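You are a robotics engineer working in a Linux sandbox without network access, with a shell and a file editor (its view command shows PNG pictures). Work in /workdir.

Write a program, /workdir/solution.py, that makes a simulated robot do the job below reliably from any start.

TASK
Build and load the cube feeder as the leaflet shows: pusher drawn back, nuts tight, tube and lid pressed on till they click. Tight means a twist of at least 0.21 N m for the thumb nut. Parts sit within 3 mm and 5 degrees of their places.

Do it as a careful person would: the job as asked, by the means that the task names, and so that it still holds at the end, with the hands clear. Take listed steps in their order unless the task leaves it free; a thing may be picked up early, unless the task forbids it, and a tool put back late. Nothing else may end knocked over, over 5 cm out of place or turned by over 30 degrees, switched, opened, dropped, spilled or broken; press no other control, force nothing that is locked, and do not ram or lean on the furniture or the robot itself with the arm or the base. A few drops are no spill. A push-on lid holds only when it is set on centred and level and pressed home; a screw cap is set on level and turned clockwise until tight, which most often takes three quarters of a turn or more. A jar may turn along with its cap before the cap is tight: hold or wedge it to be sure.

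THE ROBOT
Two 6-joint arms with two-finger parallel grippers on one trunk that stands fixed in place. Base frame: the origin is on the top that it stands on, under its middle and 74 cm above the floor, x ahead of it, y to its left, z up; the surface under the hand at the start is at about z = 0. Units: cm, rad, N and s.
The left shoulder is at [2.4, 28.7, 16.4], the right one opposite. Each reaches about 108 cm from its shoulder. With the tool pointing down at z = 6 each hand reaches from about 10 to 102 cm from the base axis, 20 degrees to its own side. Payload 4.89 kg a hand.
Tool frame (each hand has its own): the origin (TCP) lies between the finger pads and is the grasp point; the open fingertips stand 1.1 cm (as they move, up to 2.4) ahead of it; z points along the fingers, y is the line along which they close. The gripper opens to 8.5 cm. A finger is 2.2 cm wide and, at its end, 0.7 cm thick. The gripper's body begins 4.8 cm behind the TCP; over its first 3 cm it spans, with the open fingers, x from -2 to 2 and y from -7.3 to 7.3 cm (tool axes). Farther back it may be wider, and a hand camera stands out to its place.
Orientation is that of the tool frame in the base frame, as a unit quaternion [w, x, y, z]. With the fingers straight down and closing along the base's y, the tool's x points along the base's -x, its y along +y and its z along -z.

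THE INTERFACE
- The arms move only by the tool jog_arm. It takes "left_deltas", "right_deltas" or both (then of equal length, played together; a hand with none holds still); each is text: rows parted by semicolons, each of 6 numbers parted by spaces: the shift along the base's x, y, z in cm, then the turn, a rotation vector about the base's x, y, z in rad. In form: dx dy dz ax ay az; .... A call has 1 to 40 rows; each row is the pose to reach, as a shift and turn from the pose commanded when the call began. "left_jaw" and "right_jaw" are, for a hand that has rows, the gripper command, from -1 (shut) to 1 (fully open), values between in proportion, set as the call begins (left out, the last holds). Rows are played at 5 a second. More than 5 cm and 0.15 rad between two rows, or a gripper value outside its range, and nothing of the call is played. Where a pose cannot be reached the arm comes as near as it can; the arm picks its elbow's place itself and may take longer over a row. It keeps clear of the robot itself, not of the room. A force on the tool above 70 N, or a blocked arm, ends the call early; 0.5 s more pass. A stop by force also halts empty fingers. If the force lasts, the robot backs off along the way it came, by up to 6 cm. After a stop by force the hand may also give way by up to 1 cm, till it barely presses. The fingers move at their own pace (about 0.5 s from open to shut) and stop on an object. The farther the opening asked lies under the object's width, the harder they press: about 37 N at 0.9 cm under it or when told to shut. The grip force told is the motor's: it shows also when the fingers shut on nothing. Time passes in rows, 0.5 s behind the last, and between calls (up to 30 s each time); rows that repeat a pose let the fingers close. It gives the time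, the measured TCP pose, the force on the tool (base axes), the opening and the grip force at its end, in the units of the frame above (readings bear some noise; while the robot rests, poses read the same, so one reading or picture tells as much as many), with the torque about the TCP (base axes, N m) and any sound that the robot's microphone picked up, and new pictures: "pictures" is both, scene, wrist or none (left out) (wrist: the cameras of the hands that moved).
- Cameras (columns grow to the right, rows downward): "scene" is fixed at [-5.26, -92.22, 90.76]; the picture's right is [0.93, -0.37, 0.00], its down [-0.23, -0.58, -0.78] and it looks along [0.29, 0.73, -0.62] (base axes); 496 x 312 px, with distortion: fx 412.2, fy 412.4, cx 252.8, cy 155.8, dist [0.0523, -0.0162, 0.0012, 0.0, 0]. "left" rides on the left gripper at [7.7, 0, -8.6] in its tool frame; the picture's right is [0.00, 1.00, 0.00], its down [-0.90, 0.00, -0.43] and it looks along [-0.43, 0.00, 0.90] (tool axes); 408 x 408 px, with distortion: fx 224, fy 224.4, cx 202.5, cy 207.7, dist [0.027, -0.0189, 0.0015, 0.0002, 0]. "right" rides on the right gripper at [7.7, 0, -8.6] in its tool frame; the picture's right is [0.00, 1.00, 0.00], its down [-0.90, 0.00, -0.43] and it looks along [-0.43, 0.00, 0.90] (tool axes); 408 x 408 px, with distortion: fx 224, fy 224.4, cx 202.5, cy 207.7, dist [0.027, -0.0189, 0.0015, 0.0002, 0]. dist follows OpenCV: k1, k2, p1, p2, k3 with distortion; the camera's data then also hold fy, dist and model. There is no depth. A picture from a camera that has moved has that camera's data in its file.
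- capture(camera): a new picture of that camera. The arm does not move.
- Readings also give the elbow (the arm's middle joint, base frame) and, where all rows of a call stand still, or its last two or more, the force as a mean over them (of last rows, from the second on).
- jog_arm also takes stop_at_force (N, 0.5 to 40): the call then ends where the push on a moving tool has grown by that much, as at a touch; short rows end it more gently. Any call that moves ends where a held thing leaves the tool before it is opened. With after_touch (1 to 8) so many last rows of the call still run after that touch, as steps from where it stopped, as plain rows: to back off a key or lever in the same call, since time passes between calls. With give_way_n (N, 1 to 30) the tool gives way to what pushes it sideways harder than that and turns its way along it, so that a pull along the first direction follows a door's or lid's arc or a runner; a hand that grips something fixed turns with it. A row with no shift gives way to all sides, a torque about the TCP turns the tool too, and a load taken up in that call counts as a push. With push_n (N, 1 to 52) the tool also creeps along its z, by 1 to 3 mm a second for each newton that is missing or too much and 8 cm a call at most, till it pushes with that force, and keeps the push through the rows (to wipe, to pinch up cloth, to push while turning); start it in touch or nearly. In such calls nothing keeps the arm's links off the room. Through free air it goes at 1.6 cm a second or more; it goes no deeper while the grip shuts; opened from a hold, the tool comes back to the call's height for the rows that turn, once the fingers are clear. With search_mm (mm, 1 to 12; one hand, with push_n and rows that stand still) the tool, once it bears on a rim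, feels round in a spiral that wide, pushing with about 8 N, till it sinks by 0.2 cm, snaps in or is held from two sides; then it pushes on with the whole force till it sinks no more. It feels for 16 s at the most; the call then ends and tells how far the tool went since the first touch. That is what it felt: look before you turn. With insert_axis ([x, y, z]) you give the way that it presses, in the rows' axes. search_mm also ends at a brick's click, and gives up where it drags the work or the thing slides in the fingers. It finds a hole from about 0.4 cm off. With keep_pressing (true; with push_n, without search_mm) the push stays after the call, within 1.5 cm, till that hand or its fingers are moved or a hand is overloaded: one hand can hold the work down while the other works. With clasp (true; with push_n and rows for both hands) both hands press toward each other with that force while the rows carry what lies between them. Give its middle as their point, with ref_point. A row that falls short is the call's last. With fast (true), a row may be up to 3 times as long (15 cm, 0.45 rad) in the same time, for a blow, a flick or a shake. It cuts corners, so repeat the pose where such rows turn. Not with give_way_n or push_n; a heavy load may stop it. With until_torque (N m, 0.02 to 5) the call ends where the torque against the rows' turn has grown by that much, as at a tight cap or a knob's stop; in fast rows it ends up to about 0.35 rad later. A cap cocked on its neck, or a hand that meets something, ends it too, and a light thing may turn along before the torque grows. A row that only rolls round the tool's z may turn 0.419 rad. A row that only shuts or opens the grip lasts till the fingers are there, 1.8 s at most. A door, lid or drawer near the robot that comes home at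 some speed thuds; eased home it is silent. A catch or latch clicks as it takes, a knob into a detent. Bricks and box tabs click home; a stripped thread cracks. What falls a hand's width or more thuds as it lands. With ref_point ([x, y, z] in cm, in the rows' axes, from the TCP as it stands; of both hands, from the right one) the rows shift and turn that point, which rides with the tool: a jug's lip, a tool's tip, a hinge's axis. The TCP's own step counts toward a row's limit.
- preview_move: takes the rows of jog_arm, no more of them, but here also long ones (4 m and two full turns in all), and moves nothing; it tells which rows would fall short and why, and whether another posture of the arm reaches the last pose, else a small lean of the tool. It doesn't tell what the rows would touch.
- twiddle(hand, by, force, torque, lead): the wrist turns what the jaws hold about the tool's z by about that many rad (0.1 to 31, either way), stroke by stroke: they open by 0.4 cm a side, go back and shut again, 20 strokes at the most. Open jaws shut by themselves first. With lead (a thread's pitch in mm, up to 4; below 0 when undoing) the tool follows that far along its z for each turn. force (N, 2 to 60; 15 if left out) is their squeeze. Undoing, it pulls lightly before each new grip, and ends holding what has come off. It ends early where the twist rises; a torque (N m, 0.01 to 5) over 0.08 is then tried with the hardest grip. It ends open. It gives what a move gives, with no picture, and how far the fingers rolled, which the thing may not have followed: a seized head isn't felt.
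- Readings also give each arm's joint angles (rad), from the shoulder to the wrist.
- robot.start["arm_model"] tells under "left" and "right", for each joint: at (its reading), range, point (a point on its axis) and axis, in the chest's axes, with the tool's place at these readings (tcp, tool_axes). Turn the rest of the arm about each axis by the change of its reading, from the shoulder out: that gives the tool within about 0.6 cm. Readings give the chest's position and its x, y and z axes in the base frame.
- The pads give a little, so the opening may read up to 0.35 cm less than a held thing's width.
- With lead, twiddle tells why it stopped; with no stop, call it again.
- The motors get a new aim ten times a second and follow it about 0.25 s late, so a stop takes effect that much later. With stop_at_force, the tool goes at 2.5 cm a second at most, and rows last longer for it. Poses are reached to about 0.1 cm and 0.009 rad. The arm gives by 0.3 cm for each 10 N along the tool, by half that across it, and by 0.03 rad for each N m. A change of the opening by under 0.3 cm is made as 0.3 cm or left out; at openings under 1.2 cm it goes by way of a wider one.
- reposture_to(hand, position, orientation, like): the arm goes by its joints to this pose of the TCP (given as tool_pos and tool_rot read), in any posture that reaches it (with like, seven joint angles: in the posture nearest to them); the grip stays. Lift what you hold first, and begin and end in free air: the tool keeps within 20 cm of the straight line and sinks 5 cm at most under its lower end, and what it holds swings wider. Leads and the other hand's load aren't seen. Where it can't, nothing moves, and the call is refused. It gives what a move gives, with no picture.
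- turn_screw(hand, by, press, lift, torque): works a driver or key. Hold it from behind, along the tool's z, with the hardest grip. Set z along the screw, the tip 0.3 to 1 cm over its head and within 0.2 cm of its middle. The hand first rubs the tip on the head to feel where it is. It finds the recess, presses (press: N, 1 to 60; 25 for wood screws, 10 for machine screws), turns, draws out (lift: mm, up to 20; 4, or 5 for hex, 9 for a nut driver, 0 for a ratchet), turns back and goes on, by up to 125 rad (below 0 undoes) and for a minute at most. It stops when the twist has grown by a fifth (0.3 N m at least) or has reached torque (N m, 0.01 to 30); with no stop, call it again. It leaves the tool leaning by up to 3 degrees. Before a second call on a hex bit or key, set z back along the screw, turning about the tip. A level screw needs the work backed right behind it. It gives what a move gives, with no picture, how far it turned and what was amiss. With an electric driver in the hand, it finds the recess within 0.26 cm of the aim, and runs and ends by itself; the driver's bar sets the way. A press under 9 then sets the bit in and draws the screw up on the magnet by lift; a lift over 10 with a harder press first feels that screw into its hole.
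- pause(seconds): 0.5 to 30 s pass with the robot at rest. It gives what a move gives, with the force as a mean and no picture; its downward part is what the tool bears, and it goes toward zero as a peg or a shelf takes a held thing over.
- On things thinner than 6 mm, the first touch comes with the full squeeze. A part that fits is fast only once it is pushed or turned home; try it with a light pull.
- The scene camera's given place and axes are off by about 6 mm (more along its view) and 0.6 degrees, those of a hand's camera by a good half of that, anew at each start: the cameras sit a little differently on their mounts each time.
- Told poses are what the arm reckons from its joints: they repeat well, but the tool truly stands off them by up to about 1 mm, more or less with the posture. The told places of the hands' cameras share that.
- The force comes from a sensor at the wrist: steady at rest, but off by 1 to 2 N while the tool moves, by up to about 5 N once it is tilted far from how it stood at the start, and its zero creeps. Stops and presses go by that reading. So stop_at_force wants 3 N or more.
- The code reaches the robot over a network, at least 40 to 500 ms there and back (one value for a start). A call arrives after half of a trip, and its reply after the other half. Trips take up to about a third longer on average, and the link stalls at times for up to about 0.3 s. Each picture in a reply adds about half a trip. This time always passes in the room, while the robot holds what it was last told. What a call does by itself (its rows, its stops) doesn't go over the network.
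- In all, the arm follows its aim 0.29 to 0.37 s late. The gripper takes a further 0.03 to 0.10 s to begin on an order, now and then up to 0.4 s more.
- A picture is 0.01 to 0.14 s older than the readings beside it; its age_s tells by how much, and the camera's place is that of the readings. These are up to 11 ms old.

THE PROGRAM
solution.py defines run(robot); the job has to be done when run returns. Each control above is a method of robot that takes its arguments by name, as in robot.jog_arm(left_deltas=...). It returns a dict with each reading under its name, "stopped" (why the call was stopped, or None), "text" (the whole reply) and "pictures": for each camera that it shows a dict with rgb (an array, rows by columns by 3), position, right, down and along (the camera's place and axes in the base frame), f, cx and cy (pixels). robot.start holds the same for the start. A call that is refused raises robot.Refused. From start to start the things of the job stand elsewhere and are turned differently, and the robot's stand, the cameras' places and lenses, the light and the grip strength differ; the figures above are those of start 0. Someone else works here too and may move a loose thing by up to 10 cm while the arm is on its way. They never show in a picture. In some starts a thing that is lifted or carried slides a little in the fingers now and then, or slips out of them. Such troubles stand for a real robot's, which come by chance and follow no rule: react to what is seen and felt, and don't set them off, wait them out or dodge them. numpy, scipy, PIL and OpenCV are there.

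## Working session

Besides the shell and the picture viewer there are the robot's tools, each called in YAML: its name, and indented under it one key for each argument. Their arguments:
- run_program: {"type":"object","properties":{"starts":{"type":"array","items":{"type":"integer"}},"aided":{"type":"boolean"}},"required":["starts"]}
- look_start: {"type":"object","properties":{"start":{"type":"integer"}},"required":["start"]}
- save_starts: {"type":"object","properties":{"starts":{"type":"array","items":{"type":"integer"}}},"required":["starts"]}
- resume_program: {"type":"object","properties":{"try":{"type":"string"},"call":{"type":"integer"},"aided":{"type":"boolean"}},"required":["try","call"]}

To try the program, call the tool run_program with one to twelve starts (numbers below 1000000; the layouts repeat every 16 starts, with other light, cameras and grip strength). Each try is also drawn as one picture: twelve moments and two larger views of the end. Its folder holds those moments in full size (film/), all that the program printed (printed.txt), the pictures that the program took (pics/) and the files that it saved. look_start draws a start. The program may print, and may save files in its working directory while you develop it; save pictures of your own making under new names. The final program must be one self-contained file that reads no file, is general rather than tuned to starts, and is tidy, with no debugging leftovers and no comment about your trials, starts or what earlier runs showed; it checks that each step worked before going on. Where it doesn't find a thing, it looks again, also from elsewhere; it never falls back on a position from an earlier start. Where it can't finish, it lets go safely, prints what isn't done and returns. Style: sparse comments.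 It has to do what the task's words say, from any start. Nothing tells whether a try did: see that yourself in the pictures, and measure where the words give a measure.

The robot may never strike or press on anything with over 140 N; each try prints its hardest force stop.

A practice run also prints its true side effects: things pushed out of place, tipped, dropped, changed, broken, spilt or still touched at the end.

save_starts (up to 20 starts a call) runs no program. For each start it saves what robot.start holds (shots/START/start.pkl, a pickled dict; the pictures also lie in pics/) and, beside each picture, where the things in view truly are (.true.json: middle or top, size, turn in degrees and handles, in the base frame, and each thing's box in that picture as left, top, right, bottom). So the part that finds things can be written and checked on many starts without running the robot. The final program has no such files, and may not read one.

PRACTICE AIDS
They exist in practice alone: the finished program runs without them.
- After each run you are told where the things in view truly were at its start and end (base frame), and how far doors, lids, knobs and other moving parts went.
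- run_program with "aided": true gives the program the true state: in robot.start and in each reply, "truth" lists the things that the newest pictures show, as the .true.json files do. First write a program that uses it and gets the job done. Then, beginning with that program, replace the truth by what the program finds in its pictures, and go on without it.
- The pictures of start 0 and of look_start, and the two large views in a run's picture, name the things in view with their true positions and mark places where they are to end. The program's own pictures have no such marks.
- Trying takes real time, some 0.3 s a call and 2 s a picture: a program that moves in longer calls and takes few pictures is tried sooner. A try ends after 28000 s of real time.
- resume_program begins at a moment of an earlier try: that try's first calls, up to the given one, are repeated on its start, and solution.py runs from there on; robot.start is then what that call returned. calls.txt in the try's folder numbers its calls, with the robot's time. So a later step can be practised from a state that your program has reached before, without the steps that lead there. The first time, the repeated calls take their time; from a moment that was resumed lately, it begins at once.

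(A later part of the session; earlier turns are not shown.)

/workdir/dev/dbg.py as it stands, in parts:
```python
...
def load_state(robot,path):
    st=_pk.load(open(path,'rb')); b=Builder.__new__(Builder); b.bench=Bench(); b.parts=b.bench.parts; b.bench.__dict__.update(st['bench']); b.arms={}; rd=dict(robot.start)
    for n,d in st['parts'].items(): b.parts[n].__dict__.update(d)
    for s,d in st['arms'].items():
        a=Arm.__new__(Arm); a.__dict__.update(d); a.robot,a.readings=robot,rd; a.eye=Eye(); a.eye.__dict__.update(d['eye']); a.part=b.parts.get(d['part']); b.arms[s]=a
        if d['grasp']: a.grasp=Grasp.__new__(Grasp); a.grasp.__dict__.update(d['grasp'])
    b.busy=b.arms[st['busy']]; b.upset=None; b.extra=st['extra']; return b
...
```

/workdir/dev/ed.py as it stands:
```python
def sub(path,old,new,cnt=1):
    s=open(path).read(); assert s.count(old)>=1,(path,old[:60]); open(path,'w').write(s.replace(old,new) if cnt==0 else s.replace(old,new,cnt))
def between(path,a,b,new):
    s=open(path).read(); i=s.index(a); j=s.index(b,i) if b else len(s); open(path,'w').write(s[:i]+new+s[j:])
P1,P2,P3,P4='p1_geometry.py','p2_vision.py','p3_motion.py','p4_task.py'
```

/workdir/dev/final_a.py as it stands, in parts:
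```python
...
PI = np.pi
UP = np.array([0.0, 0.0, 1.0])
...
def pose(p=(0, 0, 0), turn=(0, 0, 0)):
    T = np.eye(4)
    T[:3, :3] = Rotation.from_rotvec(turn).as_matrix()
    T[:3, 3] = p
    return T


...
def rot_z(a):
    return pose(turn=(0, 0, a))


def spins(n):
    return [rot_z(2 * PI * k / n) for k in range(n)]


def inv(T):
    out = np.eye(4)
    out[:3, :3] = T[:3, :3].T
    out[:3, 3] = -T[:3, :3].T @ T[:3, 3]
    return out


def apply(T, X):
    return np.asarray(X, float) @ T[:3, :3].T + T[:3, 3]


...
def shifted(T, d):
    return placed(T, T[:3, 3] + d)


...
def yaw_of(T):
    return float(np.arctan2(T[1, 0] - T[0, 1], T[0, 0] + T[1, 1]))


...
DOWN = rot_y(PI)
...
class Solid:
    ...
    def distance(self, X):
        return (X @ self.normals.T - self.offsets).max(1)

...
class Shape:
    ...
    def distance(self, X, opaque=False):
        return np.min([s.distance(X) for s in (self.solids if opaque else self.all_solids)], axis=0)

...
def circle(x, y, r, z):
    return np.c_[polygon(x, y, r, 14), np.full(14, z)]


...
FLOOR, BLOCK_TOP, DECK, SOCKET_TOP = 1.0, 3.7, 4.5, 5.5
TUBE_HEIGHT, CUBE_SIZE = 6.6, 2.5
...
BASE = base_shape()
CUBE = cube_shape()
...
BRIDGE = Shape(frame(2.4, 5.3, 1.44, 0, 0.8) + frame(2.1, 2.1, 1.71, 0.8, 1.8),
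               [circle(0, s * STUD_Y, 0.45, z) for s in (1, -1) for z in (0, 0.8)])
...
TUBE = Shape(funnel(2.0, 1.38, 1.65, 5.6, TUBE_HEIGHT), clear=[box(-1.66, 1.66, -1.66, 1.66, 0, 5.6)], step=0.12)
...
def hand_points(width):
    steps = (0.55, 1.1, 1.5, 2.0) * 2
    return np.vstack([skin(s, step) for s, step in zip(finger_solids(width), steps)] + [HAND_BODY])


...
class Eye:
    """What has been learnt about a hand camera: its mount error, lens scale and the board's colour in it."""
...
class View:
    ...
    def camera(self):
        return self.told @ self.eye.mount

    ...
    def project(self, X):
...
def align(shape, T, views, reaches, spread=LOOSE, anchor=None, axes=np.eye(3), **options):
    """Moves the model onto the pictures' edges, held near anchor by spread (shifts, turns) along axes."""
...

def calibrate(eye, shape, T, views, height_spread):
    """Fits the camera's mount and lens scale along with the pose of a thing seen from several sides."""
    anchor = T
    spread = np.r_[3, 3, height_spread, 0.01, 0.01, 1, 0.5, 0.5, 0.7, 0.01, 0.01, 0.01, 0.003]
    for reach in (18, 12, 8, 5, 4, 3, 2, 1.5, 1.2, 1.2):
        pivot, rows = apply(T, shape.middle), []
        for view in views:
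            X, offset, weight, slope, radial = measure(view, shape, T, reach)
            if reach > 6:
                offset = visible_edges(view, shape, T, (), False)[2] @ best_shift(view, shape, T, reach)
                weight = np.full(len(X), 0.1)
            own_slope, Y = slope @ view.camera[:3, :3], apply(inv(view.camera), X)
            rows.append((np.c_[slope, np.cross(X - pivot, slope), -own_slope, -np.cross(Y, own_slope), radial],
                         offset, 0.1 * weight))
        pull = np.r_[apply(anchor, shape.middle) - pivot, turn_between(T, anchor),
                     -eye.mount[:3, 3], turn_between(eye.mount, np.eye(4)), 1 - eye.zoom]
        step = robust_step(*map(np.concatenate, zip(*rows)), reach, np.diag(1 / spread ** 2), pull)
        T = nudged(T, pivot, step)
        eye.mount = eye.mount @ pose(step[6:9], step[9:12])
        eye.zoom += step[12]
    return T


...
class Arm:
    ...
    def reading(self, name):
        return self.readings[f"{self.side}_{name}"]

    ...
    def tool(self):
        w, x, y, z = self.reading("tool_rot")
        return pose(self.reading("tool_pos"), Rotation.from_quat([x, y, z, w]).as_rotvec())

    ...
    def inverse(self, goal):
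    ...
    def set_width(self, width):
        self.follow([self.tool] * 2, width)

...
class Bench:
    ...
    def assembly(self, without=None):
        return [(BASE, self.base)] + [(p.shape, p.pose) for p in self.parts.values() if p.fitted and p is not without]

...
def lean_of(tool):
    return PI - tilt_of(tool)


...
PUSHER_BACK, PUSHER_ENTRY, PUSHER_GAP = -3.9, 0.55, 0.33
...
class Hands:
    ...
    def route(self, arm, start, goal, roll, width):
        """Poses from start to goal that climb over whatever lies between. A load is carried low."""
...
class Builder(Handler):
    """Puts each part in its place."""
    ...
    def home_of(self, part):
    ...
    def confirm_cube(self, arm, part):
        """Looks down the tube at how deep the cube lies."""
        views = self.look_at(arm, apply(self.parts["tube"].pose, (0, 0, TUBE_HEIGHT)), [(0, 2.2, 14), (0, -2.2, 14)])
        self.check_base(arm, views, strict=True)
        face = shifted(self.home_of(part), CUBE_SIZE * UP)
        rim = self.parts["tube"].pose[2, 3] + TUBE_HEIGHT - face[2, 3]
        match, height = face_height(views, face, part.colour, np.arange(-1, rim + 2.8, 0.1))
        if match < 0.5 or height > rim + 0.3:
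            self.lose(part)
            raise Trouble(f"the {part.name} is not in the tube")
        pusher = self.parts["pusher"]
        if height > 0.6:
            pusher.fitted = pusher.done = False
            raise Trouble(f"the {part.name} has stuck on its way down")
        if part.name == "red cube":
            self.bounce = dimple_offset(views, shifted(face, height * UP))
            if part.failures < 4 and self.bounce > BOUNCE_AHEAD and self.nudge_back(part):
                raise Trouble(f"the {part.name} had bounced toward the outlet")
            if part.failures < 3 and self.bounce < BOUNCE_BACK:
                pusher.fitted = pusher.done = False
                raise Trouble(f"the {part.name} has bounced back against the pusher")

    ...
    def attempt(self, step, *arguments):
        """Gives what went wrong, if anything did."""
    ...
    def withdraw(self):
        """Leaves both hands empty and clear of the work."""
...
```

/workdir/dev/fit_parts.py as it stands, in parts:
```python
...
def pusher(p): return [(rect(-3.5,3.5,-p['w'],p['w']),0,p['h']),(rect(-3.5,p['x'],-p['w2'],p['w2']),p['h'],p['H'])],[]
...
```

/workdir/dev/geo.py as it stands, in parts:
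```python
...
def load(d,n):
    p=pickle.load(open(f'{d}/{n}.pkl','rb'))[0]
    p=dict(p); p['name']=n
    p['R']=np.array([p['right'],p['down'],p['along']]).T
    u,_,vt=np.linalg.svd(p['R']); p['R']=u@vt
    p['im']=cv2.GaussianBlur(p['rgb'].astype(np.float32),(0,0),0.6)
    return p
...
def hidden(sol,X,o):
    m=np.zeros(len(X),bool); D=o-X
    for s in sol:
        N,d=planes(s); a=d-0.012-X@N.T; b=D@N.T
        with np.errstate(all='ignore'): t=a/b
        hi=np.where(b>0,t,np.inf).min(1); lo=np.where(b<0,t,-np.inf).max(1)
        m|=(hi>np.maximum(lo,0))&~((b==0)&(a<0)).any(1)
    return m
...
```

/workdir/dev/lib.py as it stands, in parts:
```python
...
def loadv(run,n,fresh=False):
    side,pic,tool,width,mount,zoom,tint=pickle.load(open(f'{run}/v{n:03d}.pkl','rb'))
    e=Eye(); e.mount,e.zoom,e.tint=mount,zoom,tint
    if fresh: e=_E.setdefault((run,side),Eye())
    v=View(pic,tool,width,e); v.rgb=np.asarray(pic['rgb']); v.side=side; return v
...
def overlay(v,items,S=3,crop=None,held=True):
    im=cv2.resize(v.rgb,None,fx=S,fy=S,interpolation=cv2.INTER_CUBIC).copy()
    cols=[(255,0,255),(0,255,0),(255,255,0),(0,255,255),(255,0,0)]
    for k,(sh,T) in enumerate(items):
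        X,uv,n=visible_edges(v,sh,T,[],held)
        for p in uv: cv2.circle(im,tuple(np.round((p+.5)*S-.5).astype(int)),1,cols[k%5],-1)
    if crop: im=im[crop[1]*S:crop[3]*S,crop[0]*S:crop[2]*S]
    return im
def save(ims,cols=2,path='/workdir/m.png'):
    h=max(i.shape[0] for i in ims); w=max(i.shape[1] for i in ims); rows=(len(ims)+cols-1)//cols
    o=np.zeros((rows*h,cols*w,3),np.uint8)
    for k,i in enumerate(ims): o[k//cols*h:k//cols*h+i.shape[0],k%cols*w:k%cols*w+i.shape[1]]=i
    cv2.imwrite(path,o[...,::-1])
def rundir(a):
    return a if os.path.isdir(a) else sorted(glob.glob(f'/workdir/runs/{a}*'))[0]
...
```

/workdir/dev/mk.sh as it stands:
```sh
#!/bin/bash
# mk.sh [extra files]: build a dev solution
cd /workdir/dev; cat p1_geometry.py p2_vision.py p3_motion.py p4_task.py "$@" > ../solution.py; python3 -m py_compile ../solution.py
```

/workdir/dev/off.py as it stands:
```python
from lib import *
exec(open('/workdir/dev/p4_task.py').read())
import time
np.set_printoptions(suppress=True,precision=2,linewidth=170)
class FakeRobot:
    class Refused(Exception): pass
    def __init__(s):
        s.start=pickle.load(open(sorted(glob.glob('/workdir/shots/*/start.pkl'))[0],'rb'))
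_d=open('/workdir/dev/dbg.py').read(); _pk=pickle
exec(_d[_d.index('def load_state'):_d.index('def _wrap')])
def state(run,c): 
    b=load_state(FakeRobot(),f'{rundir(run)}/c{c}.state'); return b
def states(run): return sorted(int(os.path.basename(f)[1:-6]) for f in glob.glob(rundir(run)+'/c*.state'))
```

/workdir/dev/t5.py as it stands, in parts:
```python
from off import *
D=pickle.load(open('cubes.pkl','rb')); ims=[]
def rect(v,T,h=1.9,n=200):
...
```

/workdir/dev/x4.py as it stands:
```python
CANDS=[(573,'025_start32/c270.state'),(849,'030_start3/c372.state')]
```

View /workdir/m.png

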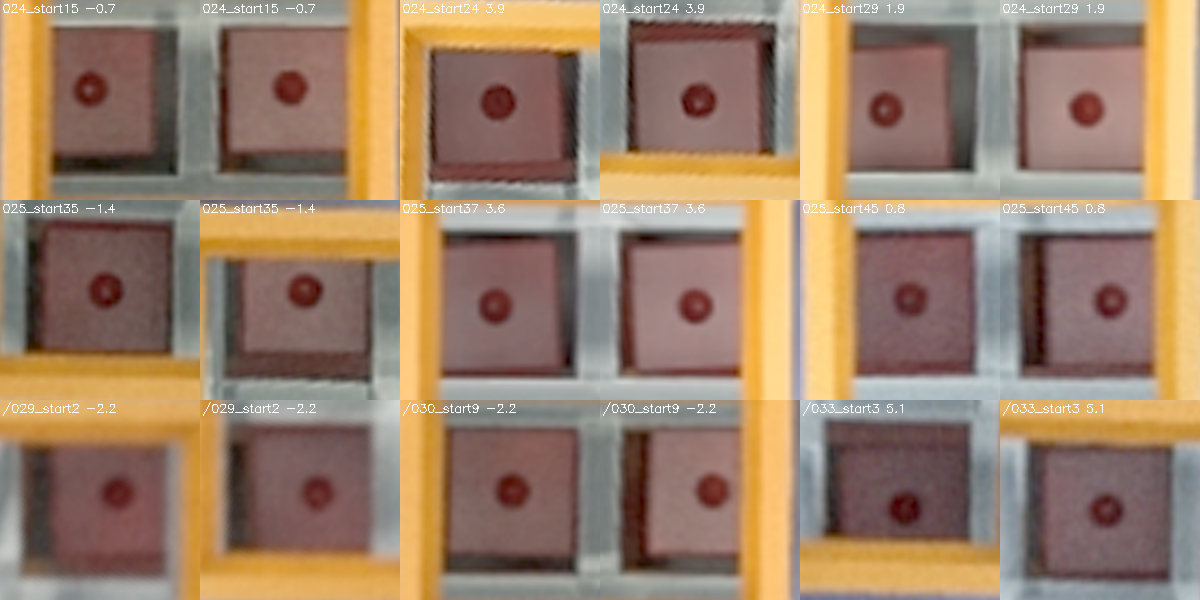

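```bash
cd /workdir/dev && cat > t6.py <<'E'
from off import *
note=lambda *a:None
def brightness(view, X):
    uv = view.project(X.reshape(-1, 3)).reshape(-1, X.shape[-2], 2).astype(np.float32)
    return cv2.remap(view.image.mean(2), uv, None, cv2.INTER_LINEAR).reshape(X.shape[:-1])

def dimple_offset(views, T):
    """Where in T the dimple in a cube's upper face lies; far ahead where none shows."""
    spots = np.array(list(itertools.product(np.arange(-0.4, 1.1, 0.02), np.arange(-0.3, 0.31, 0.02), [0])))
    found = []
    for view in views:
        ring, core = (brightness(view, apply(T, spots[:, None] + circle(0, 0, r, 0))) for r in (0.46, 0.27))
        contrast = np.sort(ring)[:, :4].mean(1) / core.mean(1)
        found.append((contrast.max(), spots[contrast.argmax()]))
    return found

def face_turn(views, T, window):
    turns, scores = np.radians(np.arange(-12, 12.1, 0.5)), []
    lines = np.array([[(r, s, 0) for s in np.linspace(-0.9, 0.9, 19)] for r in np.arange(1.05, 1.4, 0.025)])
    total=np.zeros(len(turns)); det=[]
    for view, S in itertools.product(views, spins(4)):
        X = np.array([apply(T @ S @ rot_z(a), lines) for a in turns])
        eye = view.camera[:3, 3]
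        P = X.reshape(-1,3)
        seen = np.ones(len(P),bool)
        for W,half in window:
            A,e = apply(inv(W),P), apply(inv(W),eye)
            Q = A+(e-A)*(-A[:,2:]/(e[2]-A[:,2:]))
            seen &= np.abs(Q[:,:2]).max(1)<half
        seen=seen.reshape(X.shape[:-1])
        light=np.log(brightness(view,X)+4)
        ok=seen[:,4:]&seen[:,:-4]
        step=((light[:,:-4]-light[:,4:])*ok).sum(2)/19
        sc=step.max(1); total+=np.maximum(sc,0); det.append((round(float(sc.max()),2),round(float(np.degrees(turns[sc.argmax()])),1)))
    return np.degrees(turns[total.argmax()]),total.max(),det
D=pickle.load(open('cubes.pkl','rb'))
for R,n,name,T,home in D:
    if name[0]!='r': continue
    V=[loadv(R,k) for k in (n-1,n)]; face=shifted(home,2.5*UP)
    f=dimple_offset(V,face); c=np.mean([x[1] for x in f if x[0]>0.8*max(y[0] for y in f)],0)
    y,s,det=face_turn(V,face@pose(c),[(shifted(home,3.5*UP),1.3),(shifted(home,9.1*UP),1.3)])
    print(R[-11:],n,(inv(home)@T)[:2,3],[(round(float(a),2),b[:2]) for a,b in f].__repr__().replace('array',''),round(np.degrees(yaw_of(inv(home)@T)),1),'|',round(y,1),round(s,2),[d[1] for d in det if d[0]>0.15])
E
python3 t6.py
```

```text
023_start12 1 [0.06 0.17] [(1.78, ([0.84, 0.12])), (1.51, ([0.9 , 0.12]))] -1.1 | -3.5 0.99 [-3.0, -3.5, -5.5]
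023_start12 3 [0.07 0.17] [(1.88, ([0.  , 0.12])), (1.86, ([0.02, 0.12]))] -1.7 | -1.5 1.44 [-2.0, -1.0, -1.5, -1.5, -2.5]
024_start15 62 [-0.21  0.22] [(1.92, ([-0.18,  0.2 ])), (2.08, ([-0.2 ,  0.24]))] -0.7 | 1.0 1.81 [-2.0, 1.0, 0.5, 1.5]
024_start18 59 [0.01 0.09] [(2.25, ([0.06, 0.08])), (2.57, ([0.04, 0.1 ]))] 0.4 | -1.0 3.39 [-2.0, -2.0, -1.0, -2.5, -0.5, 0.0]
024_start19 77 [-0.05 -0.02] [(2.03, ([-0.06, -0.04])), (1.98, ([-0.02, -0.02]))] -0.8 | -1.0 1.98 [-0.5, 1.0, -2.5, -0.5, 1.0, -1.5]
024_start24 65 [-0.05 -0.05] [(2.21, ([-0.04, -0.06])), (2.39, ([-0.02,  0.  ]))] 3.9 | 0.0 2.34 [3.5, 0.0, 0.5, 0.5, 1.5, 0.0]
024_start29 71 [-0.31 -0.25] [(1.92, ([-0.24, -0.18])), (2.09, ([-0.24, -0.18]))] 1.9 | 0.5 1.36 [3.0, 1.5, 0.0, 1.5]
025_start32 57 [-0.31 -0.05] [(1.85, ([-0.24, -0.04])), (1.98, ([-0.28, -0.06]))] -0.0 | 0.5 2.06 [1.0, 3.0, 0.5, -0.5, 0.5, 0.0]
025_start35 65 [0.16 0.2 ] [(2.2, ([0.12, 0.16])), (2.25, ([0.1 , 0.16]))] -1.4 | -1.0 1.95 [-1.0, -2.5, 1.5, -1.0, 2.0, -0.5]
025_start37 65 [-0.09 -0.13] [(1.87, ([-0.08, -0.12])), (2.05, ([-0.1, -0.1]))] 3.6 | 1.0 2.51 [3.5, 0.0, 1.5, 0.0, 1.0, 1.5]
025_start38 67 [ 0.05 -0.07] [(2.49, ([ 0.06, -0.06])), (2.47, ([ 0.1 , -0.06]))] 0.5 | 1.0 2.84 [2.5, -0.5, 1.0, 2.5, 0.0, 2.5]
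025_start45 61 [ 0.2  -0.03] [(1.76, ([0.2, 0. ])), (1.97, ([ 0.2 , -0.02]))] 0.8 | 1.5 1.86 [0.5, 0.5, 2.0, 1.5, -0.5]
027_start12 78 [0.02 0.03] [(1.89, ([-0.04,  0.04])), (1.81, ([-0.04,  0.  ]))] -1.1 | -1.0 1.57 [-0.5, -1.0, -1.0, 0.0, -1.0, -0.5]
027_start14 125 [-0.21  0.01] [(2.23, ([-0.18,  0.02])), (2.28, ([-0.18,  0.  ]))] -1.1 | -1.5 1.58 [-2.0, 0.5, -1.5, 0.0, 0.0]
/029_start2 14 [0.3  0.16] [(1.57, ([0.32, 0.14])), (1.58, ([0.34, 0.12]))] -2.2 | 0.0 0.75 [3.0, 2.0]
/029_start2 16 [0.14 0.18] [(1.68, ([0.1 , 0.12])), (1.76, ([0.12, 0.16]))] -0.4 | 0.5 1.1 [0.5, 0.5, -1.0, 1.5]
/030_start0 99 [-0.01  0.11] [(1.82, ([0. , 0.1])), (1.95, ([-0.02,  0.12]))] -1.7 | -1.5 1.72 [-1.5, -3.0, -1.0, -0.5]
/030_start1 115 [ 0.33 -0.02] [(2.02, ([0.32, 0.  ])), (2.02, ([ 0.28, -0.02]))] -0.3 | 0.0 2.31 [-0.5, 0.0, 2.0, 0.0, 0.0, -1.0]
/030_start1 117 [ 0.06 -0.03] [(2.1, ([ 0.06, -0.02])), (2.08, ([ 0.04, -0.02]))] 0.5 | 0.0 2.27 [0.5, -1.0, 1.0, 0.0, -1.0, -2.0]
/030_start7 95 [-0.04  0.01] [(2.14, ([-0.02,  0.02])), (2.13, ([0.  , 0.04]))] -0.3 | -0.5 2.57 [-3.5, -0.5, 0.0, -1.0, -0.5, -0.5]
/030_start9 129 [0.26 0.18] [(1.91, ([0.22, 0.18])), (1.91, ([0.24, 0.18]))] -2.2 | -1.5 1.96 [-3.0, -1.5, -3.0, -1.5, -3.0]
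032_start32 1 [-0.31 -0.06] [(1.91, ([-0.26, -0.06])), (1.95, ([-0.28, -0.08]))] 0.1 | 0.0 2.13 [-0.5, 0.5, 0.0, -1.0, 0.0, 0.0]
/033_start3 31 [ 0.13 -0.21] [(1.96, ([ 0.12, -0.18])), (1.96, ([ 0.14, -0.2 ]))] 5.1 | -0.5 1.06 [-3.0, 1.5, -1.0]
```

```bash
cd /workdir/dev && ls ../runs/035_start100/pics | wc -l; python3 - <<'E'
import json,glob,numpy as np
for f in sorted(glob.glob('/workdir/runs/035_start100/pics/*.json')):
    d=json.load(open(f)); p=np.array(d['position'])
    if np.hypot(p[0]-37,p[1]+6)<3.2 and 24<p[2]<29: print(f[-16:],p,list(d.keys()) if 0 else '')
for t in json.load(open('/workdir/shots/4/pics/000_scene.true.json'))['things']:
    if 'cube' in t['name']: print(t)
print(d)
E
```

```text
200
s/015_right.json [36.01 -5.21 28.17] 
cs/030_left.json [36.06 -5.1  28.23] 
s/360_right.json [37.   -3.9  26.23] 
s/362_right.json [37.01 -8.34 26.2 ] 
s/385_right.json [36.98 -3.83 26.18] 
s/387_right.json [36.94 -8.35 26.19] 
s/410_right.json [37.03 -3.88 26.28] 
s/412_right.json [36.99 -8.41 26.21] 
{'name': 'test cube', 'centre': [21.3, -30.6, 1.3], 'size': [2.5, 2.5, 2.5], 'yaw': 90.0, 'tilt': 90, 'foot_top_z': [0.0, 2.5], 'box': [210, 232, 227, 253]}
{'name': 'test cube', 'centre': [45.4, -24.8, 2.5], 'size': [2.5, 2.5, 2.5], 'yaw': -40.0, 'tilt': 0, 'foot_top_z': [1.2, 3.7], 'box': [307, 173, 321, 190]}
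{'name': 'test cube', 'centre': [26.3, -9.1, 2.5], 'size': [2.5, 2.5, 2.5], 'yaw': 137.0, 'tilt': 0, 'foot_top_z': [1.2, 3.7], 'box': [202, 149, 216, 165]}
{'name': 'cube tube', 'centre': [49.1, -6.9, 4.5], 'size': [4.0, 4.0, 6.6], 'yaw': -69.0, 'tilt': 0, 'foot_top_z': [1.2, 7.8], 'box': [283, 102, 307, 135]}
{'position': [35.11, -0.97, 22.28], 'right': [0.0012, 1.0, 0.0041], 'down': [0.903, -0.0029, 0.4296], 'along': [0.4296, 0.0032, -0.903], 'f': 224.0, 'cx': 202.5, 'cy': 207.7, 'fy': 224.4, 'dist': [0.027, -0.0189, 0.0015, 0.0002, 0], 'model': 'radial', 'age_s': 0.054}
```

```bash
cd /workdir/dev && cat > t7.py <<'E'
from off import *
import json
def picview(f):
    d=json.load(open(f)); d['rgb']=cv2.imread(f[:-5]+'.png')[...,::-1].copy()
    v=View(d,np.eye(4),8.5,Eye()); v.rgb=d['rgb']; return v
def rect(v,T,h=2.4,n=300):
    g=np.linspace(-h,h,n); X,Y=np.meshgrid(g,-g)
    im=cv2.remap(v.rgb,v.project(apply(T,np.c_[X.ravel(),Y.ravel(),np.full(X.size,2.5)])).reshape(n,n,2).astype(np.float32),None,cv2.INTER_CUBIC)
    return (255*(im/255.)**0.6).astype(np.uint8)
if __name__=='__main__':
    save([rect(picview(f'/workdir/runs/035_start100/pics/{n}_right.json'),pose((37,-6,2.2),(0,0,-PI/2))) for n in (360,362,385,387)],4)
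E
python3 t7.py
```

```text
(no output)
```

View /workdir/m.png

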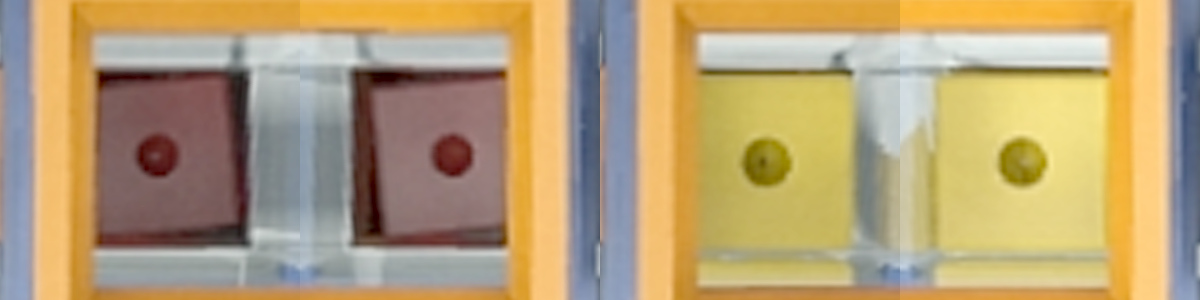

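```bash
cd /workdir/dev && cat > t8.py <<'E'
from t7 import *
note=lambda *a:None
src=open('t6.py').read(); exec(src[src.index('def brightness'):src.index('D=pickle')])
def turn2(views,face):
    # direction of the gradients on the face's outline
    g=np.arange(-1.45,1.451,0.03); X,Y=np.meshgrid(g,g,indexing='ij'); P=apply(face,np.dstack([X,Y,0*X]))
    out=[]
    turns=np.radians(np.arange(-12,12.1,0.5)); total=np.zeros(len(turns))
    for v in views:
        L=np.log(brightness(v,P)+4); eye=v.camera[:3,3]; seen=np.ones(X.shape,bool)
        for W,half in WIN:
            A,e=apply(inv(W),P),apply(inv(W),eye); Q=A+(e-A)*(-A[...,2:]/(e[2]-A[...,2:])); seen&=np.abs(Q[...,:2]).max(-1)<half
        for k,a in enumerate(turns):
            u,w=X*np.cos(a)+Y*np.sin(a),Y*np.cos(a)-X*np.sin(a)
            best=0
            for h in (1.1,1.15,1.2,1.25):
                d=np.maximum(abs(u),abs(w)); m=seen&(d>0.6); t=np.clip((h-d[m])/0.12,-1,1)
                best=max(best,np.corrcoef(t,L[m])[0,1])
            total[k]+=best
    return np.degrees(turns[total.argmax()]),total.max()/2
cases=[]
for R,n,name,T,home in pickle.load(open('cubes.pkl','rb')):
    if name[0]=='r': cases.append((R[-11:],[loadv(R,k) for k in (n-1,n)],home,np.degrees(yaw_of(inv(home)@T))))
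TR={100:(37,-6,-90),101:(37,-16.1,-90),102:(34,1.1,5),103:(43.5,-5.5,-5),104:(34.6,-.1,-19),105:(36.9,-6,-91)}
for s,(x,y,a) in TR.items():
    fs=[f for f in sorted(glob.glob(f'/workdir/runs/035_start{s}/pics/*.json')) if (lambda p:np.hypot(p[0]-x,p[1]-y)<3.2 and 25.5<p[2]<27)(json.load(open(f))['position'])]
    V=[picview(f) for f in fs[-6:-4]]
    for v in V:
        v.free[:]=1
    B=pose((x,y,1.2),(0,0,np.radians(a)))@pose((-1.2,0,0)); ch=B@pose((1.2,0,0))
    bl=[(BRIDGE,ch@pose((0,0,3.7))),(TUBE,ch@pose((0,0,4.5)))]
    for v in V:
        B2=align(BASE,B,[v],(6,4,3,2,1.5,1.2),blockers=bl); v.told=B@inv(B2)@v.told
    cases.append((s,V,ch@pose((0,0,1)),np.nan))
for name,V,home,y0 in cases:
    face=shifted(home,2.5*UP); WIN=[(shifted(home,3.5*UP),1.3),(shifted(home,9.1*UP),1.3)]
    f=dimple_offset(V,face); c=np.mean([x[1] for x in f if x[0]>0.8*max(y[0] for y in f)],0)
    y,s,det=face_turn(V,face@pose(c),WIN)
    bl=[(BRIDGE,home@pose((0,0,2.7))),(TUBE,home@pose((0,0,3.5)))]
    T=align(CUBE,home@pose(c),V,(2.5,2,1.5,1.2,1.2),(0.02,0.02,0.02,1e-3,1e-3,0.2),blockers=bl)
    print(name,c[:2],'align',round(y0,1),round(np.degrees(yaw_of(inv(home)@T)),1),'lines',y.round(1),'corr',np.round(turn2(V,face@pose(c)),2))
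E
python3 t8.py
```

```text
023_start12 [0.87 0.12] align -1.1 -2.9 lines -3.5 corr [-3.    0.83]
023_start12 [0.01 0.12] align -1.7 -0.1 lines -1.5 corr [-1.    0.82]
024_start15 [-0.19  0.22] align -0.7 -0.7 lines 1.0 corr [0.5  0.91]
024_start18 [0.05 0.09] align 0.4 -1.6 lines -1.0 corr [-1.    0.93]
024_start19 [-0.04 -0.03] align -0.8 -0.5 lines -1.0 corr [-0.5  0.9]
024_start24 [-0.03 -0.03] align 3.9 4.1 lines 0.0 corr [2.   0.88]
024_start29 [-0.24 -0.18] align 1.9 0.6 lines 0.5 corr [1.5  0.88]
025_start32 [-0.26 -0.05] align -0.0 -0.7 lines 0.5 corr [0.5  0.82]
025_start35 [0.11 0.16] align -1.4 0.1 lines -1.0 corr [-0.5   0.92]
025_start37 [-0.09 -0.11] align 3.6 4.0 lines 1.0 corr [2.5  0.87]
025_start38 [ 0.08 -0.06] align 0.5 1.0 lines 1.0 corr [0.   0.87]
025_start45 [ 0.2  -0.01] align 0.8 -0.3 lines 1.5 corr [2.5  0.61]
027_start12 [-0.04  0.02] align -1.1 0.5 lines -1.0 corr [0.   0.83]
027_start14 [-0.18  0.01] align -1.1 -1.6 lines -1.5 corr [0.   0.93]
/029_start2 [0.33 0.13] align -2.2 2.5 lines 0.0 corr [1.   0.75]
/029_start2 [0.11 0.14] align -0.4 -0.3 lines 0.5 corr [-0.5   0.79]
/030_start0 [-0.01  0.11] align -1.7 -1.1 lines -1.5 corr [-1.5   0.86]
/030_start1 [ 0.3  -0.01] align -0.3 -0.4 lines 0.0 corr [0.   0.71]
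/030_start1 [ 0.05 -0.02] align 0.5 0.4 lines 0.0 corr [0.   0.76]
/030_start7 [-0.01  0.03] align -0.3 -1.2 lines -0.5 corr [-0.5   0.84]
/030_start9 [0.23 0.18] align -2.2 -2.3 lines -1.5 corr [-0.5   0.92]
032_start32 [-0.27 -0.07] align 0.1 -0.1 lines 0.0 corr [0.5  0.82]
/033_start3 [ 0.13 -0.19] align 5.1 1.0 lines -0.5 corr [1.5  0.58]
100 [0.1 0. ] align nan 5.6 lines 4.5 corr [7.5 0.9]
101 [0.07 0.13] align nan -1.7 lines 0.0 corr [-1.    0.92]
102 [0.04 0.1 ] align nan -1.5 lines 0.5 corr [0.   0.82]
103 [0.09 0.03] align nan -2.7 lines -1.5 corr [-2.5   0.76]
104 [0.07 0.06] align nan 0.1 lines 1.0 corr [1.5  0.81]
105 [-0.13  0.  ] align nan 2.3 lines 0.5 corr [0.5  0.86]
```

```bash
cd /workdir/dev && python3 - <<'E'
from ed import *
between(P2,"def dimple_offset","def calibrate",'''def cube_misfit(views, T, blockers):
    """How far ahead of T, aside and turned a cube lies, by its upper face; far ahead if its dimple is hidden."""
    spots = np.array(list(itertools.product(np.arange(-0.4, 1.1, 0.02), np.arange(-0.3, 0.31, 0.02), [0])))
    found = []
    for view in views:
        circles = [apply(T, spots[:, None] + circle(0, 0, r, CUBE_SIZE)) for r in (0.46, 0.27)]
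        uvs = [view.project(X.reshape(-1, 3)).reshape(len(spots), -1, 2).astype(np.float32) for X in circles]
        ring, core = (cv2.remap(view.image.mean(2), uv, None, cv2.INTER_LINEAR) for uv in uvs)
        contrast = np.sort(ring)[:, :4].mean(1) / core.mean(1)
        found.append((contrast.max(), spots[contrast.argmax()]))
    best = max(contrast for contrast, _ in found)
    if best < 1.15:
        return 1.7, 0.0, 0.0
    dimple = np.mean([spot for contrast, spot in found if contrast > max(0.8 * best, 1.15)], 0)
    spread = (0.02, 0.02, 0.02, 1e-3, 1e-3, 0.2)
    fit = align(CUBE, T @ pose(dimple), views, (2.5, 2, 1.5, 1.2, 1.2), spread, blockers=blockers)
    note("misfit", round(best, 2), dimple[:2].round(2), round(np.degrees(yaw_of(inv(T) @ fit)), 1))
    return dimple[0], dimple[1], yaw_of(inv(T) @ fit)


''')
sub(P4,"self.bounce = dimple_offset(views, shifted(face, height * UP))","self.bounce, aside, turn = cube_misfit(views, self.home_of(part), self.bench.assembly(part))")
E
cat > x6.py <<'E'

MODE=[0]; PUSHER_GAP=4.55
_rel=Builder.release
def _release(self,arm):
    if self.parts['red cube'].fitted and arm.grasp.width==2.5 and arm.tool[2,3]>10 and MODE[0]:
        if MODE[0]==1:
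            arm.set_width(2.35); arm.set_width(2.7)
        if MODE[0]==2:
            arm.set_width(2.75)
        note('released',arm.width,arm.reading('finger_force'))
    _rel(self,arm)
Builder.release=_release
def run(robot):
    b=load_state(robot,'/workdir/runs/'+STATE); red,pusher=b.parts['red cube'],b.parts['pusher']
    for k in range(N):
        MODE[0]=MODES[k%len(MODES)]; red.failures=4; red.false_alarms=[]; note('mode',MODE[0])
        if all(b.attempt(b.fit,red) for _ in range(4)): break
        b.bounce=-1; pusher.fitted=False
        if all(b.attempt(b.fit,pusher) for _ in range(3)): break
        red.fitted=False; red.pose=b.bench.base@pose((5.4,0,FLOOR))
    b.withdraw()
E
echo "STATE='025_start32/c249.state'; N=6; MODES=[1,2,0]" > x4.py; ./mk.sh dbg.py x4.py x6.py
```

```text
(no output)
```

resume_program:
  try: "025_start32"
  call: 249

```text
start 32: the program ran to its end; ended at 1339 s after 381 calls; force stops 0; side effects: none; picture: runs/036_start32/film.png
truly, at the start (base frame, cm): feeder base middle [37.6, -0.9, 3.8], turned -92.0 degrees; pusher middle [35.8, 15.8, 3.7], turned 96.0 degrees; bridge plate middle [26.9, 4.2, 2.1], turned -175.0 degrees; test cube middle [53.2, -26.0, 1.3], turned 178.0 degrees; test cube middle [45.4, -21.3, 2.5], turned 41.0 degrees; test cube middle [24.8, -16.1, 2.5], turned 78.0 degrees; thumb nut middle [27.5, 15.7, 2.0], turned -2.0 degrees; thumb nut middle [26.8, 22.3, 2.0], turned 45.0 degrees; cube tube middle [48.9, -3.5, 4.5], turned -125.0 degrees; tube lid middle [30.5, -26.4, 2.5], turned -29.0 degrees; feeder leaflet middle [63.1, 2.7, 13.3], turned -90.0 degrees; blue plug middle [54.2, 37.7, 0.7], turned -15.0 degrees; blue plug middle [50.8, 37.7, 0.7], turned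 -176.0 degrees; green plug middle [47.2, 37.7, 0.7], turned -5.0 degrees; feeder kit board middle [37.6, -0.9, 0.6], turned -92.0 degrees; green plug middle [43.8, 37.7, 0.7], turned -64.0 degrees
truly, at the end (base frame, cm): feeder base middle [37.5, -0.7, 3.8], turned -94.0 degrees; pusher middle [37.7, 3.2, 4.7], turned -94.0 degrees; bridge plate middle [37.4, -1.9, 5.8], turned -94.0 degrees; test cube middle [37.2, -5.6, 3.5], turned -138.0 degrees; test cube middle [45.4, -21.3, 2.5], turned 41.0 degrees; test cube middle [24.8, -16.1, 2.5], turned 78.0 degrees; thumb nut middle [41.4, -2.2, 6.4], turned -48.0 degrees; thumb nut middle [33.4, -1.7, 6.4], turned -20.0 degrees; cube tube middle [32.0, -13.4, 3.1], turned -81.0 degrees; tube lid middle [30.5, -26.4, 2.5], turned -29.0 degrees; green t-shirt middle [34.0, -54.3, 2.5], its own corners (two of the hem, then the upper outer ends) [[37.8, -55.8, 0.2], [33.7, -50.9, 3.9], [31.8, -43.6, 1.8], [39.2, -64.8, 0.1]], the middle of its top edge [22.1, -49.0, 0.5], 23% lying open; white plug middle [40.2, 37.7, 0.7], turned -5.0 degrees; white plug middle [36.8, 37.7, 0.7], turned -64.0 degrees; green plug middle [43.8, 37.7, 0.7], turned -64.0 degrees; white lead middle [38.5, 49.4, 0.2]; red plug middle [33.2, 37.7, 0.7], turned -4.0 degrees
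Setback: the right arm was stopped: stopped in row 30 (right hand): the held thing left the tool; the commanded pose is now the measured one.
```

```bash
cd /workdir/runs; grep -v "base \|in hand\|tracked" 036_start32/log.txt | cut -c1-140 | head -90
```

```text
[c0 v-1 0s] mode 1
[c6 v2 541s] examined red cube right 0.86 [ 53.23 -26.06   1.36] [-92.9   1.4]
[c8 v3 550s] above red cube 0.83 [-0.01  0.02  0.  ] lean 0 depth 0.5 w 2.5
[c11 v3 555s] gripped red cube 2.48 31.2 [0.  0.3 0.7]
[c19 v4 571s] released 2.68 0.1
[c25 v6 578s] confirm red cube 0.98 0.1
[c25 v6 578s] misfit 1.95 [-0.07 -0.02] 1.5
[c32 v9 593s] examined pusher left 0.72 [37.77  3.18  4.61] [-92.5   1.5]
[c33 v9 599s]    > jog_arm  {'heard': 'pop'} [37.89  5.62  9.65] [0.7 0.2 0.5]
[c34 v10 599s] above pusher 0.61 [0.06 0.05 0.  ] lean 0 depth 1.0 w 2.8
[c37 v10 605s] gripped pusher 2.81 31.6 [0.5 0.7 0.4]
[c38 v10 606s] lowered [ 0.    0.   -0.11] [0.7 0.4 0.6]
[c40 v10 615s] stroke [ 0.1  -0.15  0.96] [ 1.6  1.6 -0.4]
[c41 v10 623s] drawn back [-3.88 -0.16  0.9 ] [ 0.7 -0.8 -0.5]
[c47 v12 632s] confirm pusher 0.79 0.79 [ 0.01 -0.06 -0.  ] [0.  0.6]
[c47 v12 632s] mode 2
[c54 v15 652s] examined red cube right 0.72 [37.31 -5.66  3.58] [-93.9   1.1]
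[c55 v15 660s]    > jog_arm stopped in row 30 (right hand): the held thing left the tool; the commanded pose is now the measured one  [37.49
[c55 v15 660s] TROUBLE Trouble('the right arm was stopped: stopped in row 30 (right hand): the held thing left the tool; the commanded pose 
[c62 v18 675s] examined red cube right 0.69 [37.29 -5.63  3.55] [-93.6   1. ]
[c65 v19 687s] above red cube 0.51 [-0.   -0.17  0.  ] lean 15 depth -0.45 w 2.5
[c68 v19 692s] gripped red cube 2.52 31.7 [-0.3  0.3  0.8]
[c73 v20 699s] set down red cube [ 0.09 -0.07  2.22]
[c79 v22 708s] examined red cube right 0.82 [ 37.13 -15.92   2.47] [-88.5   1.5]
[c81 v23 711s] above red cube 0.81 [0.03 0.01 0.  ] lean 0 depth 0.5 w 2.5
[c84 v23 717s] gripped red cube 2.48 31.8 [0.3 0.5 0. ]
[c91 v24 728s] released 2.81 0.0
[c97 v26 734s] confirm red cube 0.97 0.2
[c97 v26 734s] misfit 1.83 [-0.09 -0.01] 0.9
[c104 v29 750s] examined pusher left 0.72 [37.72  3.22  4.66] [-92.9   1.4]
[c106 v30 756s] above pusher 0.59 [0.12 0.21 0.  ] lean 0 depth 1.0 w 2.8
[c110 v30 763s] gripped pusher 2.81 31.6 [-0.2  0.8 -0.4]
[c111 v30 764s] lowered [ 0.    0.   -0.12] [ 0.3  0.7 -0.1]
[c113 v30 773s] stroke [ 0.15 -0.16  0.9 ] [1.3 1.5 0.2]
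[c114 v30 781s] drawn back [-3.91 -0.17  0.91] [-0.1 -0.4 -0.4]
[c120 v32 790s] confirm pusher 0.74 0.79 [ 0.01 -0.06 -0.  ] [0.  0.6]
[c120 v32 790s] mode 0
[c127 v35 810s] examined red cube right 0.71 [37.25 -5.67  3.51] [-92.4   2. ]
[c129 v36 816s] above red cube 0.81 [-0.04 -0.14  0.  ] lean 15 depth 0.05 w 2.5
[c132 v36 822s] gripped red cube 2.48 31.3 [ 0.   0.8 -0.1]
[c136 v37 830s] set down red cube [0.04 0.   0.08]
[c142 v39 840s] examined red cube right 0.85 [ 46.1  -14.19   2.5 ] [-89.4   0.4]
[c144 v40 844s] above red cube 0.89 [0.02 0.01 0.  ] lean 0 depth 0.5 w 2.5
[c147 v40 849s] gripped red cube 2.48 31.4 [0.3 0.6 0.2]
[c163 v43 870s] confirm red cube 0.97 -0.0
[c163 v43 870s] misfit 1.84 [ 0.09 -0.02] -0.8
[c170 v46 885s] examined pusher left 0.72 [37.75  3.23  4.61] [-93.5   1.1]
[c172 v47 891s] above pusher 0.58 [ 0.06  0.06 -0.  ] lean 0 depth 1.0 w 2.8
[c176 v47 898s] gripped pusher 2.81 32.1 [ 0.9  0.7 -0.1]
[c177 v47 899s] lowered [ 0.01  0.   -0.09] [0.3 0.5 0.3]
[c179 v47 908s] stroke [ 0.16 -0.19  0.96] [ 0.8  2.2 -0.8]
[c180 v47 911s] drawn back [-0.85 -0.19  0.93] [ 0.6 -0.1 -0.2]
[c181 v47 917s] drawn back [-3.88 -0.19  0.93] [ 0.2 -1.6  0.6]
[c187 v49 926s] confirm pusher 0.74 0.79 [ 0.   -0.06 -0.  ] [0.  0.5]
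[c187 v49 926s] mode 1
[c194 v52 947s] examined red cube right 0.72 [37.3  -5.65  3.53] [-93.    1.8]
[c196 v53 952s] above red cube 0.75 [-0.08 -0.09  0.  ] lean 15 depth 0.05 w 2.5
[c199 v53 958s] gripped red cube 2.52 31.8 [-0.2  0.4  0.1]
[c203 v54 966s] set down red cube [0.06 0.03 0.09]
[c209 v56 976s] examined red cube right 0.87 [ 46.12 -14.17   2.5 ] [89.4  0.4]
[c211 v57 979s] above red cube 0.89 [0.04 0.   0.  ] lean 0 depth 0.5 w 2.5
[c214 v57 985s] gripped red cube 2.52 31.5 [-0.2  0.6  0.8]
[c222 v58 997s]    > jog_arm  {'heard': 'thud'} [37.37 -1.88 14.93] [-0.2  0.5  0. ]
[c223 v58 998s] released 2.68 0.1
[c229 v60 1005s] confirm red cube 0.98 0.1
[c229 v60 1005s] misfit 1.87 [-0.03 -0.03] -1.4
[c236 v63 1020s] examined pusher left 0.72 [37.73  3.22  4.65] [-93.3   1.3]
[c238 v64 1026s] above pusher 0.67 [0.08 0.03 0.  ] lean 0 depth 1.0 w 2.8
[c243 v64 1034s] gripped pusher 2.81 32.1 [ 0.3  1.1 -0.2]
[c244 v64 1035s] lowered [ 0.   0.  -0.1] [ 0.3  0.7 -0.1]
[c246 v64 1044s] stroke [ 0.19 -0.16  0.98] [ 0.3  1.8 -1. ]
[c247 v64 1052s] drawn back [-3.86 -0.16  0.94] [ 0.1 -0.6 -0.8]
[c253 v66 1061s] confirm pusher 0.82 0.79 [ 0.01 -0.06 -0.  ] [0.  0.6]
[c253 v66 1061s] mode 2
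[c260 v69 1081s] examined red cube right 0.72 [37.22 -5.7   3.47] [-92.7   2.5]
[c263 v70 1093s] above red cube 0.53 [-0.08 -0.12  0.  ] lean 15 depth 0.05 w 2.5
[c266 v70 1099s] gripped red cube 2.48 31.6 [-0.1  0.8  0.1]
[c270 v71 1108s] set down red cube [0.02 0.01 0.09]
[c276 v73 1117s] examined red cube right 0.87 [ 46.11 -14.2    2.49] [89.3  0.2]
[c278 v74 1120s] above red cube 0.89 [ 0.04 -0.01  0.  ] lean 0 depth 0.5 w 2.5
[c283 v74 1128s] gripped red cube 2.48 31.5 [0.  0.3 0. ]
[c290 v75 1139s]    > jog_arm  {'heard': 'thud'} [37.37 -1.81 14.69] [-0.1  0.5  0. ]
[c290 v75 1139s] released 2.81 0.0
[c296 v77 1145s] confirm red cube 0.97 0.2
[c296 v77 1145s] misfit 1.86 [-0.13 -0.08] 1.2
[c303 v80 1161s] examined pusher left 0.72 [37.71  3.2   4.68] [-93.1   1.4]
[c305 v81 1167s] above pusher 0.67 [0.07 0.03 0.  ] lean 0 depth 1.0 w 2.8
[c308 v81 1172s] gripped pusher 2.83 31.7 [-0.5  1.1 -0.8]
[c309 v81 1173s] lowered [ 0.01 -0.01 -0.11] [-0.7  0.8 -0.5]
[c311 v81 1182s] stroke [ 0.1  -0.2   0.94] [ 0.7  2.6 -0.1]
```

View /workdir/runs/036_start32/film.png

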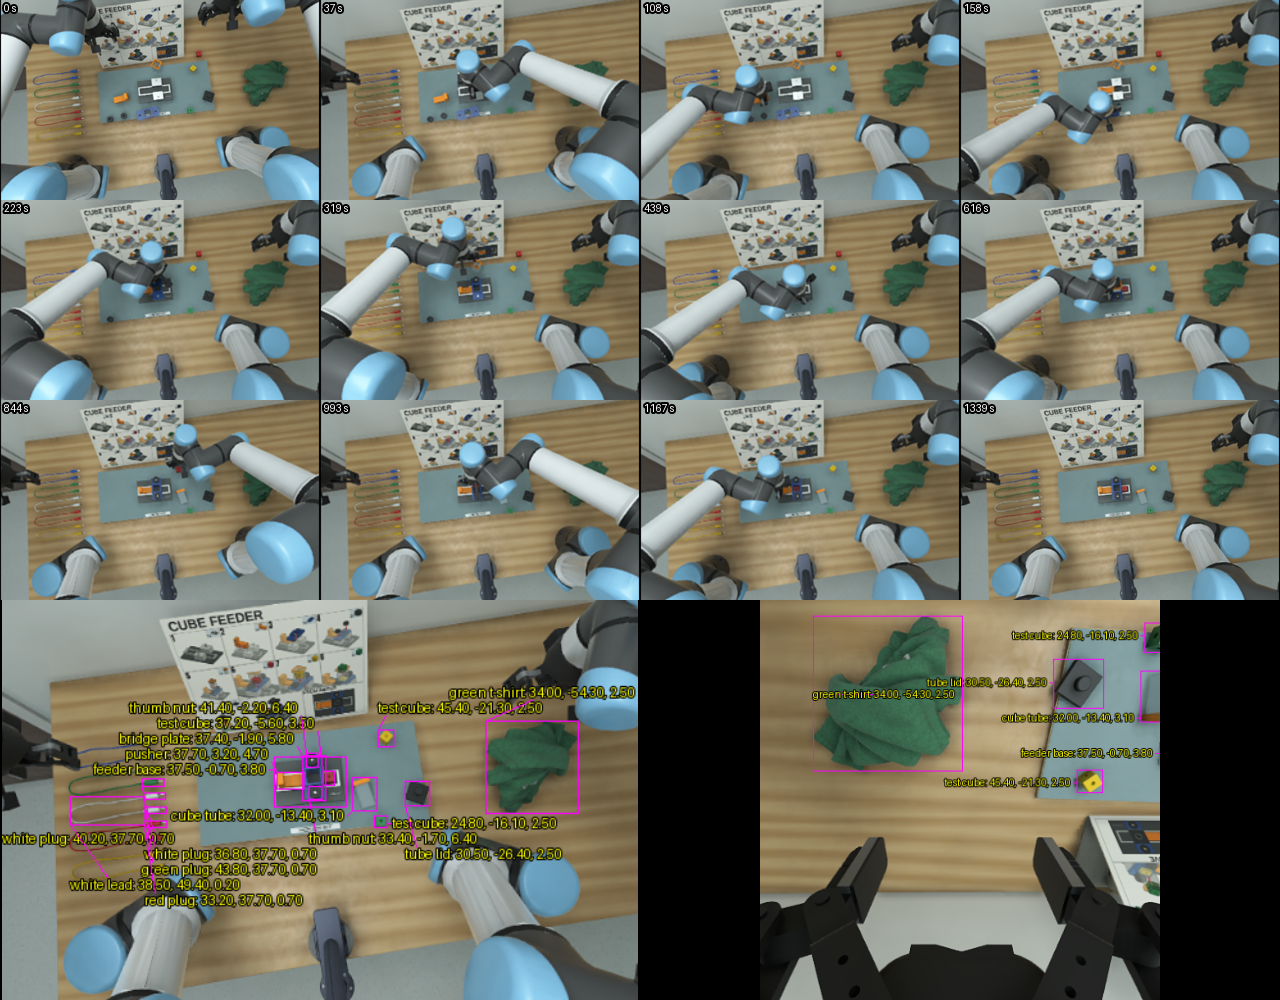

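```bash
cd /workdir/dev; grep -n "tracked tube\|pop" ../runs/036_start32/log.txt | cut -c1-110; grep -l "pop" ../runs/*/log.txt; cat > t9.py <<'E'
from off import *
R=rundir('036'); print(states(R)[:8])
b=state(R,max(x for x in states(R) if x<33))
v9,v10=loadv(R,9),loadv(R,10); arm=b.arms['left']
for v in (v9,v10): print(apply(inv(b.bench.base),v.tool[:3,3]),np.degrees([yaw_of(inv(b.bench.base)@v.tool@DOWN),lean_of(v.tool)]),v.width)
q0,q1=arm.inverse(v9.tool),arm.inverse(v10.tool); print(q0,q1)
arm.readings['left_grip_width']=8.5; arm.part=None
path=b.route(arm,v9.tool,v10.tool,arm.roll_sign*(q1[-1]-q0[-1]),4.6)
for T in path:
    P=hand_points(8.5); X=apply(T,P); d=TUBE.distance(apply(inv(b.parts['tube'].pose),X))
    print(apply(inv(b.bench.base),T[:3,3]),round(np.degrees(yaw_of(inv(b.bench.base)@T@DOWN))),d.min().round(2),P[d.argmin()])
save([overlay(loadv(R,n),[(TUBE,b.parts['tube'].pose)],1.5) for n in (9,10,11,12,14,15)],3)
E
python3 t9.py
```

```text
8:[c14 v4 563s] tracked tube 0.86 [0.   0.01 0.  ] 0.1
15:[c33 v9 599s]    > jog_arm  {'heard': 'pop'} [37.89  5.62  9.65] [0.7 0.2 0.5]
40:[c87 v24 721s] tracked tube 0.32 [-0.08 -0.08 -0.  ] -0.8
67:[c150 v41 854s] tracked tube 0.31 [-0.04 -0.08  0.  ] -1.0
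94:[c217 v58 989s] tracked tube 0.29 [-0.05 -0.06 -0.  ] -1.9
122:[c286 v75 1133s] tracked tube 0.26 [-0.05 -0.02 -0.  ] -1.9
150:[c349 v92 1268s] tracked tube 0.29 [-0.05 -0.1  -0.  ] 0.0
../runs/024_start24/log.txt
../runs/025_start45/log.txt
../runs/030_start1/log.txt
../runs/036_start32/log.txt
[0, 12, 16, 21, 25, 37, 43, 47]
[ 0.62 -0.04 12.35] [93.65  0.51] 8.5
[-6.44 -0.03  8.44] [-0.09  0.41] 4.63
[0.69 0.2  1.92 2.11 1.56 0.69] [ 0.57  0.14  2.11  2.26  1.57 -1.06]
[ 0.61 -0.04 13.48] 94 1.72 [-1.1  -4.25  1.05]
[ 0.61 -0.04 13.48] 94 1.72 [-1.1  -4.25  1.05]
[ 0.11 -0.04 13.9 ] 87 1.78 [-1.1  -4.25  1.05]
[-0.4  -0.04 13.9 ] 80 1.78 [-1.1  -4.25  1.05]
[-0.9  -0.04 13.89] 74 1.78 [-1.1  -4.25  1.05]
[-1.41 -0.04 13.76] 67 1.65 [-1.1  -4.25  1.05]
[-1.91 -0.04 13.76] 60 1.65 [ 1.1  -4.25  1.05]
[-2.42 -0.04 13.9 ] 53 1.79 [ 1.1  -4.25  1.05]
[-2.92 -0.04 13.9 ] 47 1.78 [ 1.1  -4.25  1.05]
[-3.43 -0.04 13.9 ] 40 1.77 [ 1.1  -4.25  1.05]
[-3.93 -0.03 13.76] 33 1.64 [ 1.1  -4.62  1.05]
[-4.44 -0.03 13.76] 27 1.64 [ 0.   -4.62  1.05]
[-4.94 -0.03 13.76] 20 1.64 [-1.1  -4.25  1.05]
[-5.44 -0.03 10.76] 13 1.78 [-1.1  -4.25  1.05]
[-5.94 -0.03  9.  ] 7 1.9 [-1.9  -4.25 -2.85]
[-6.44 -0.03  8.72] 0 2.1 [-0.55 -4.25  0.51]
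[-6.44 -0.03  8.72] 0 2.1 [-0.55 -4.25  0.51]
[-6.44 -0.03  8.44] 0 2.1 [-0.55 -4.25 -0.02]
```

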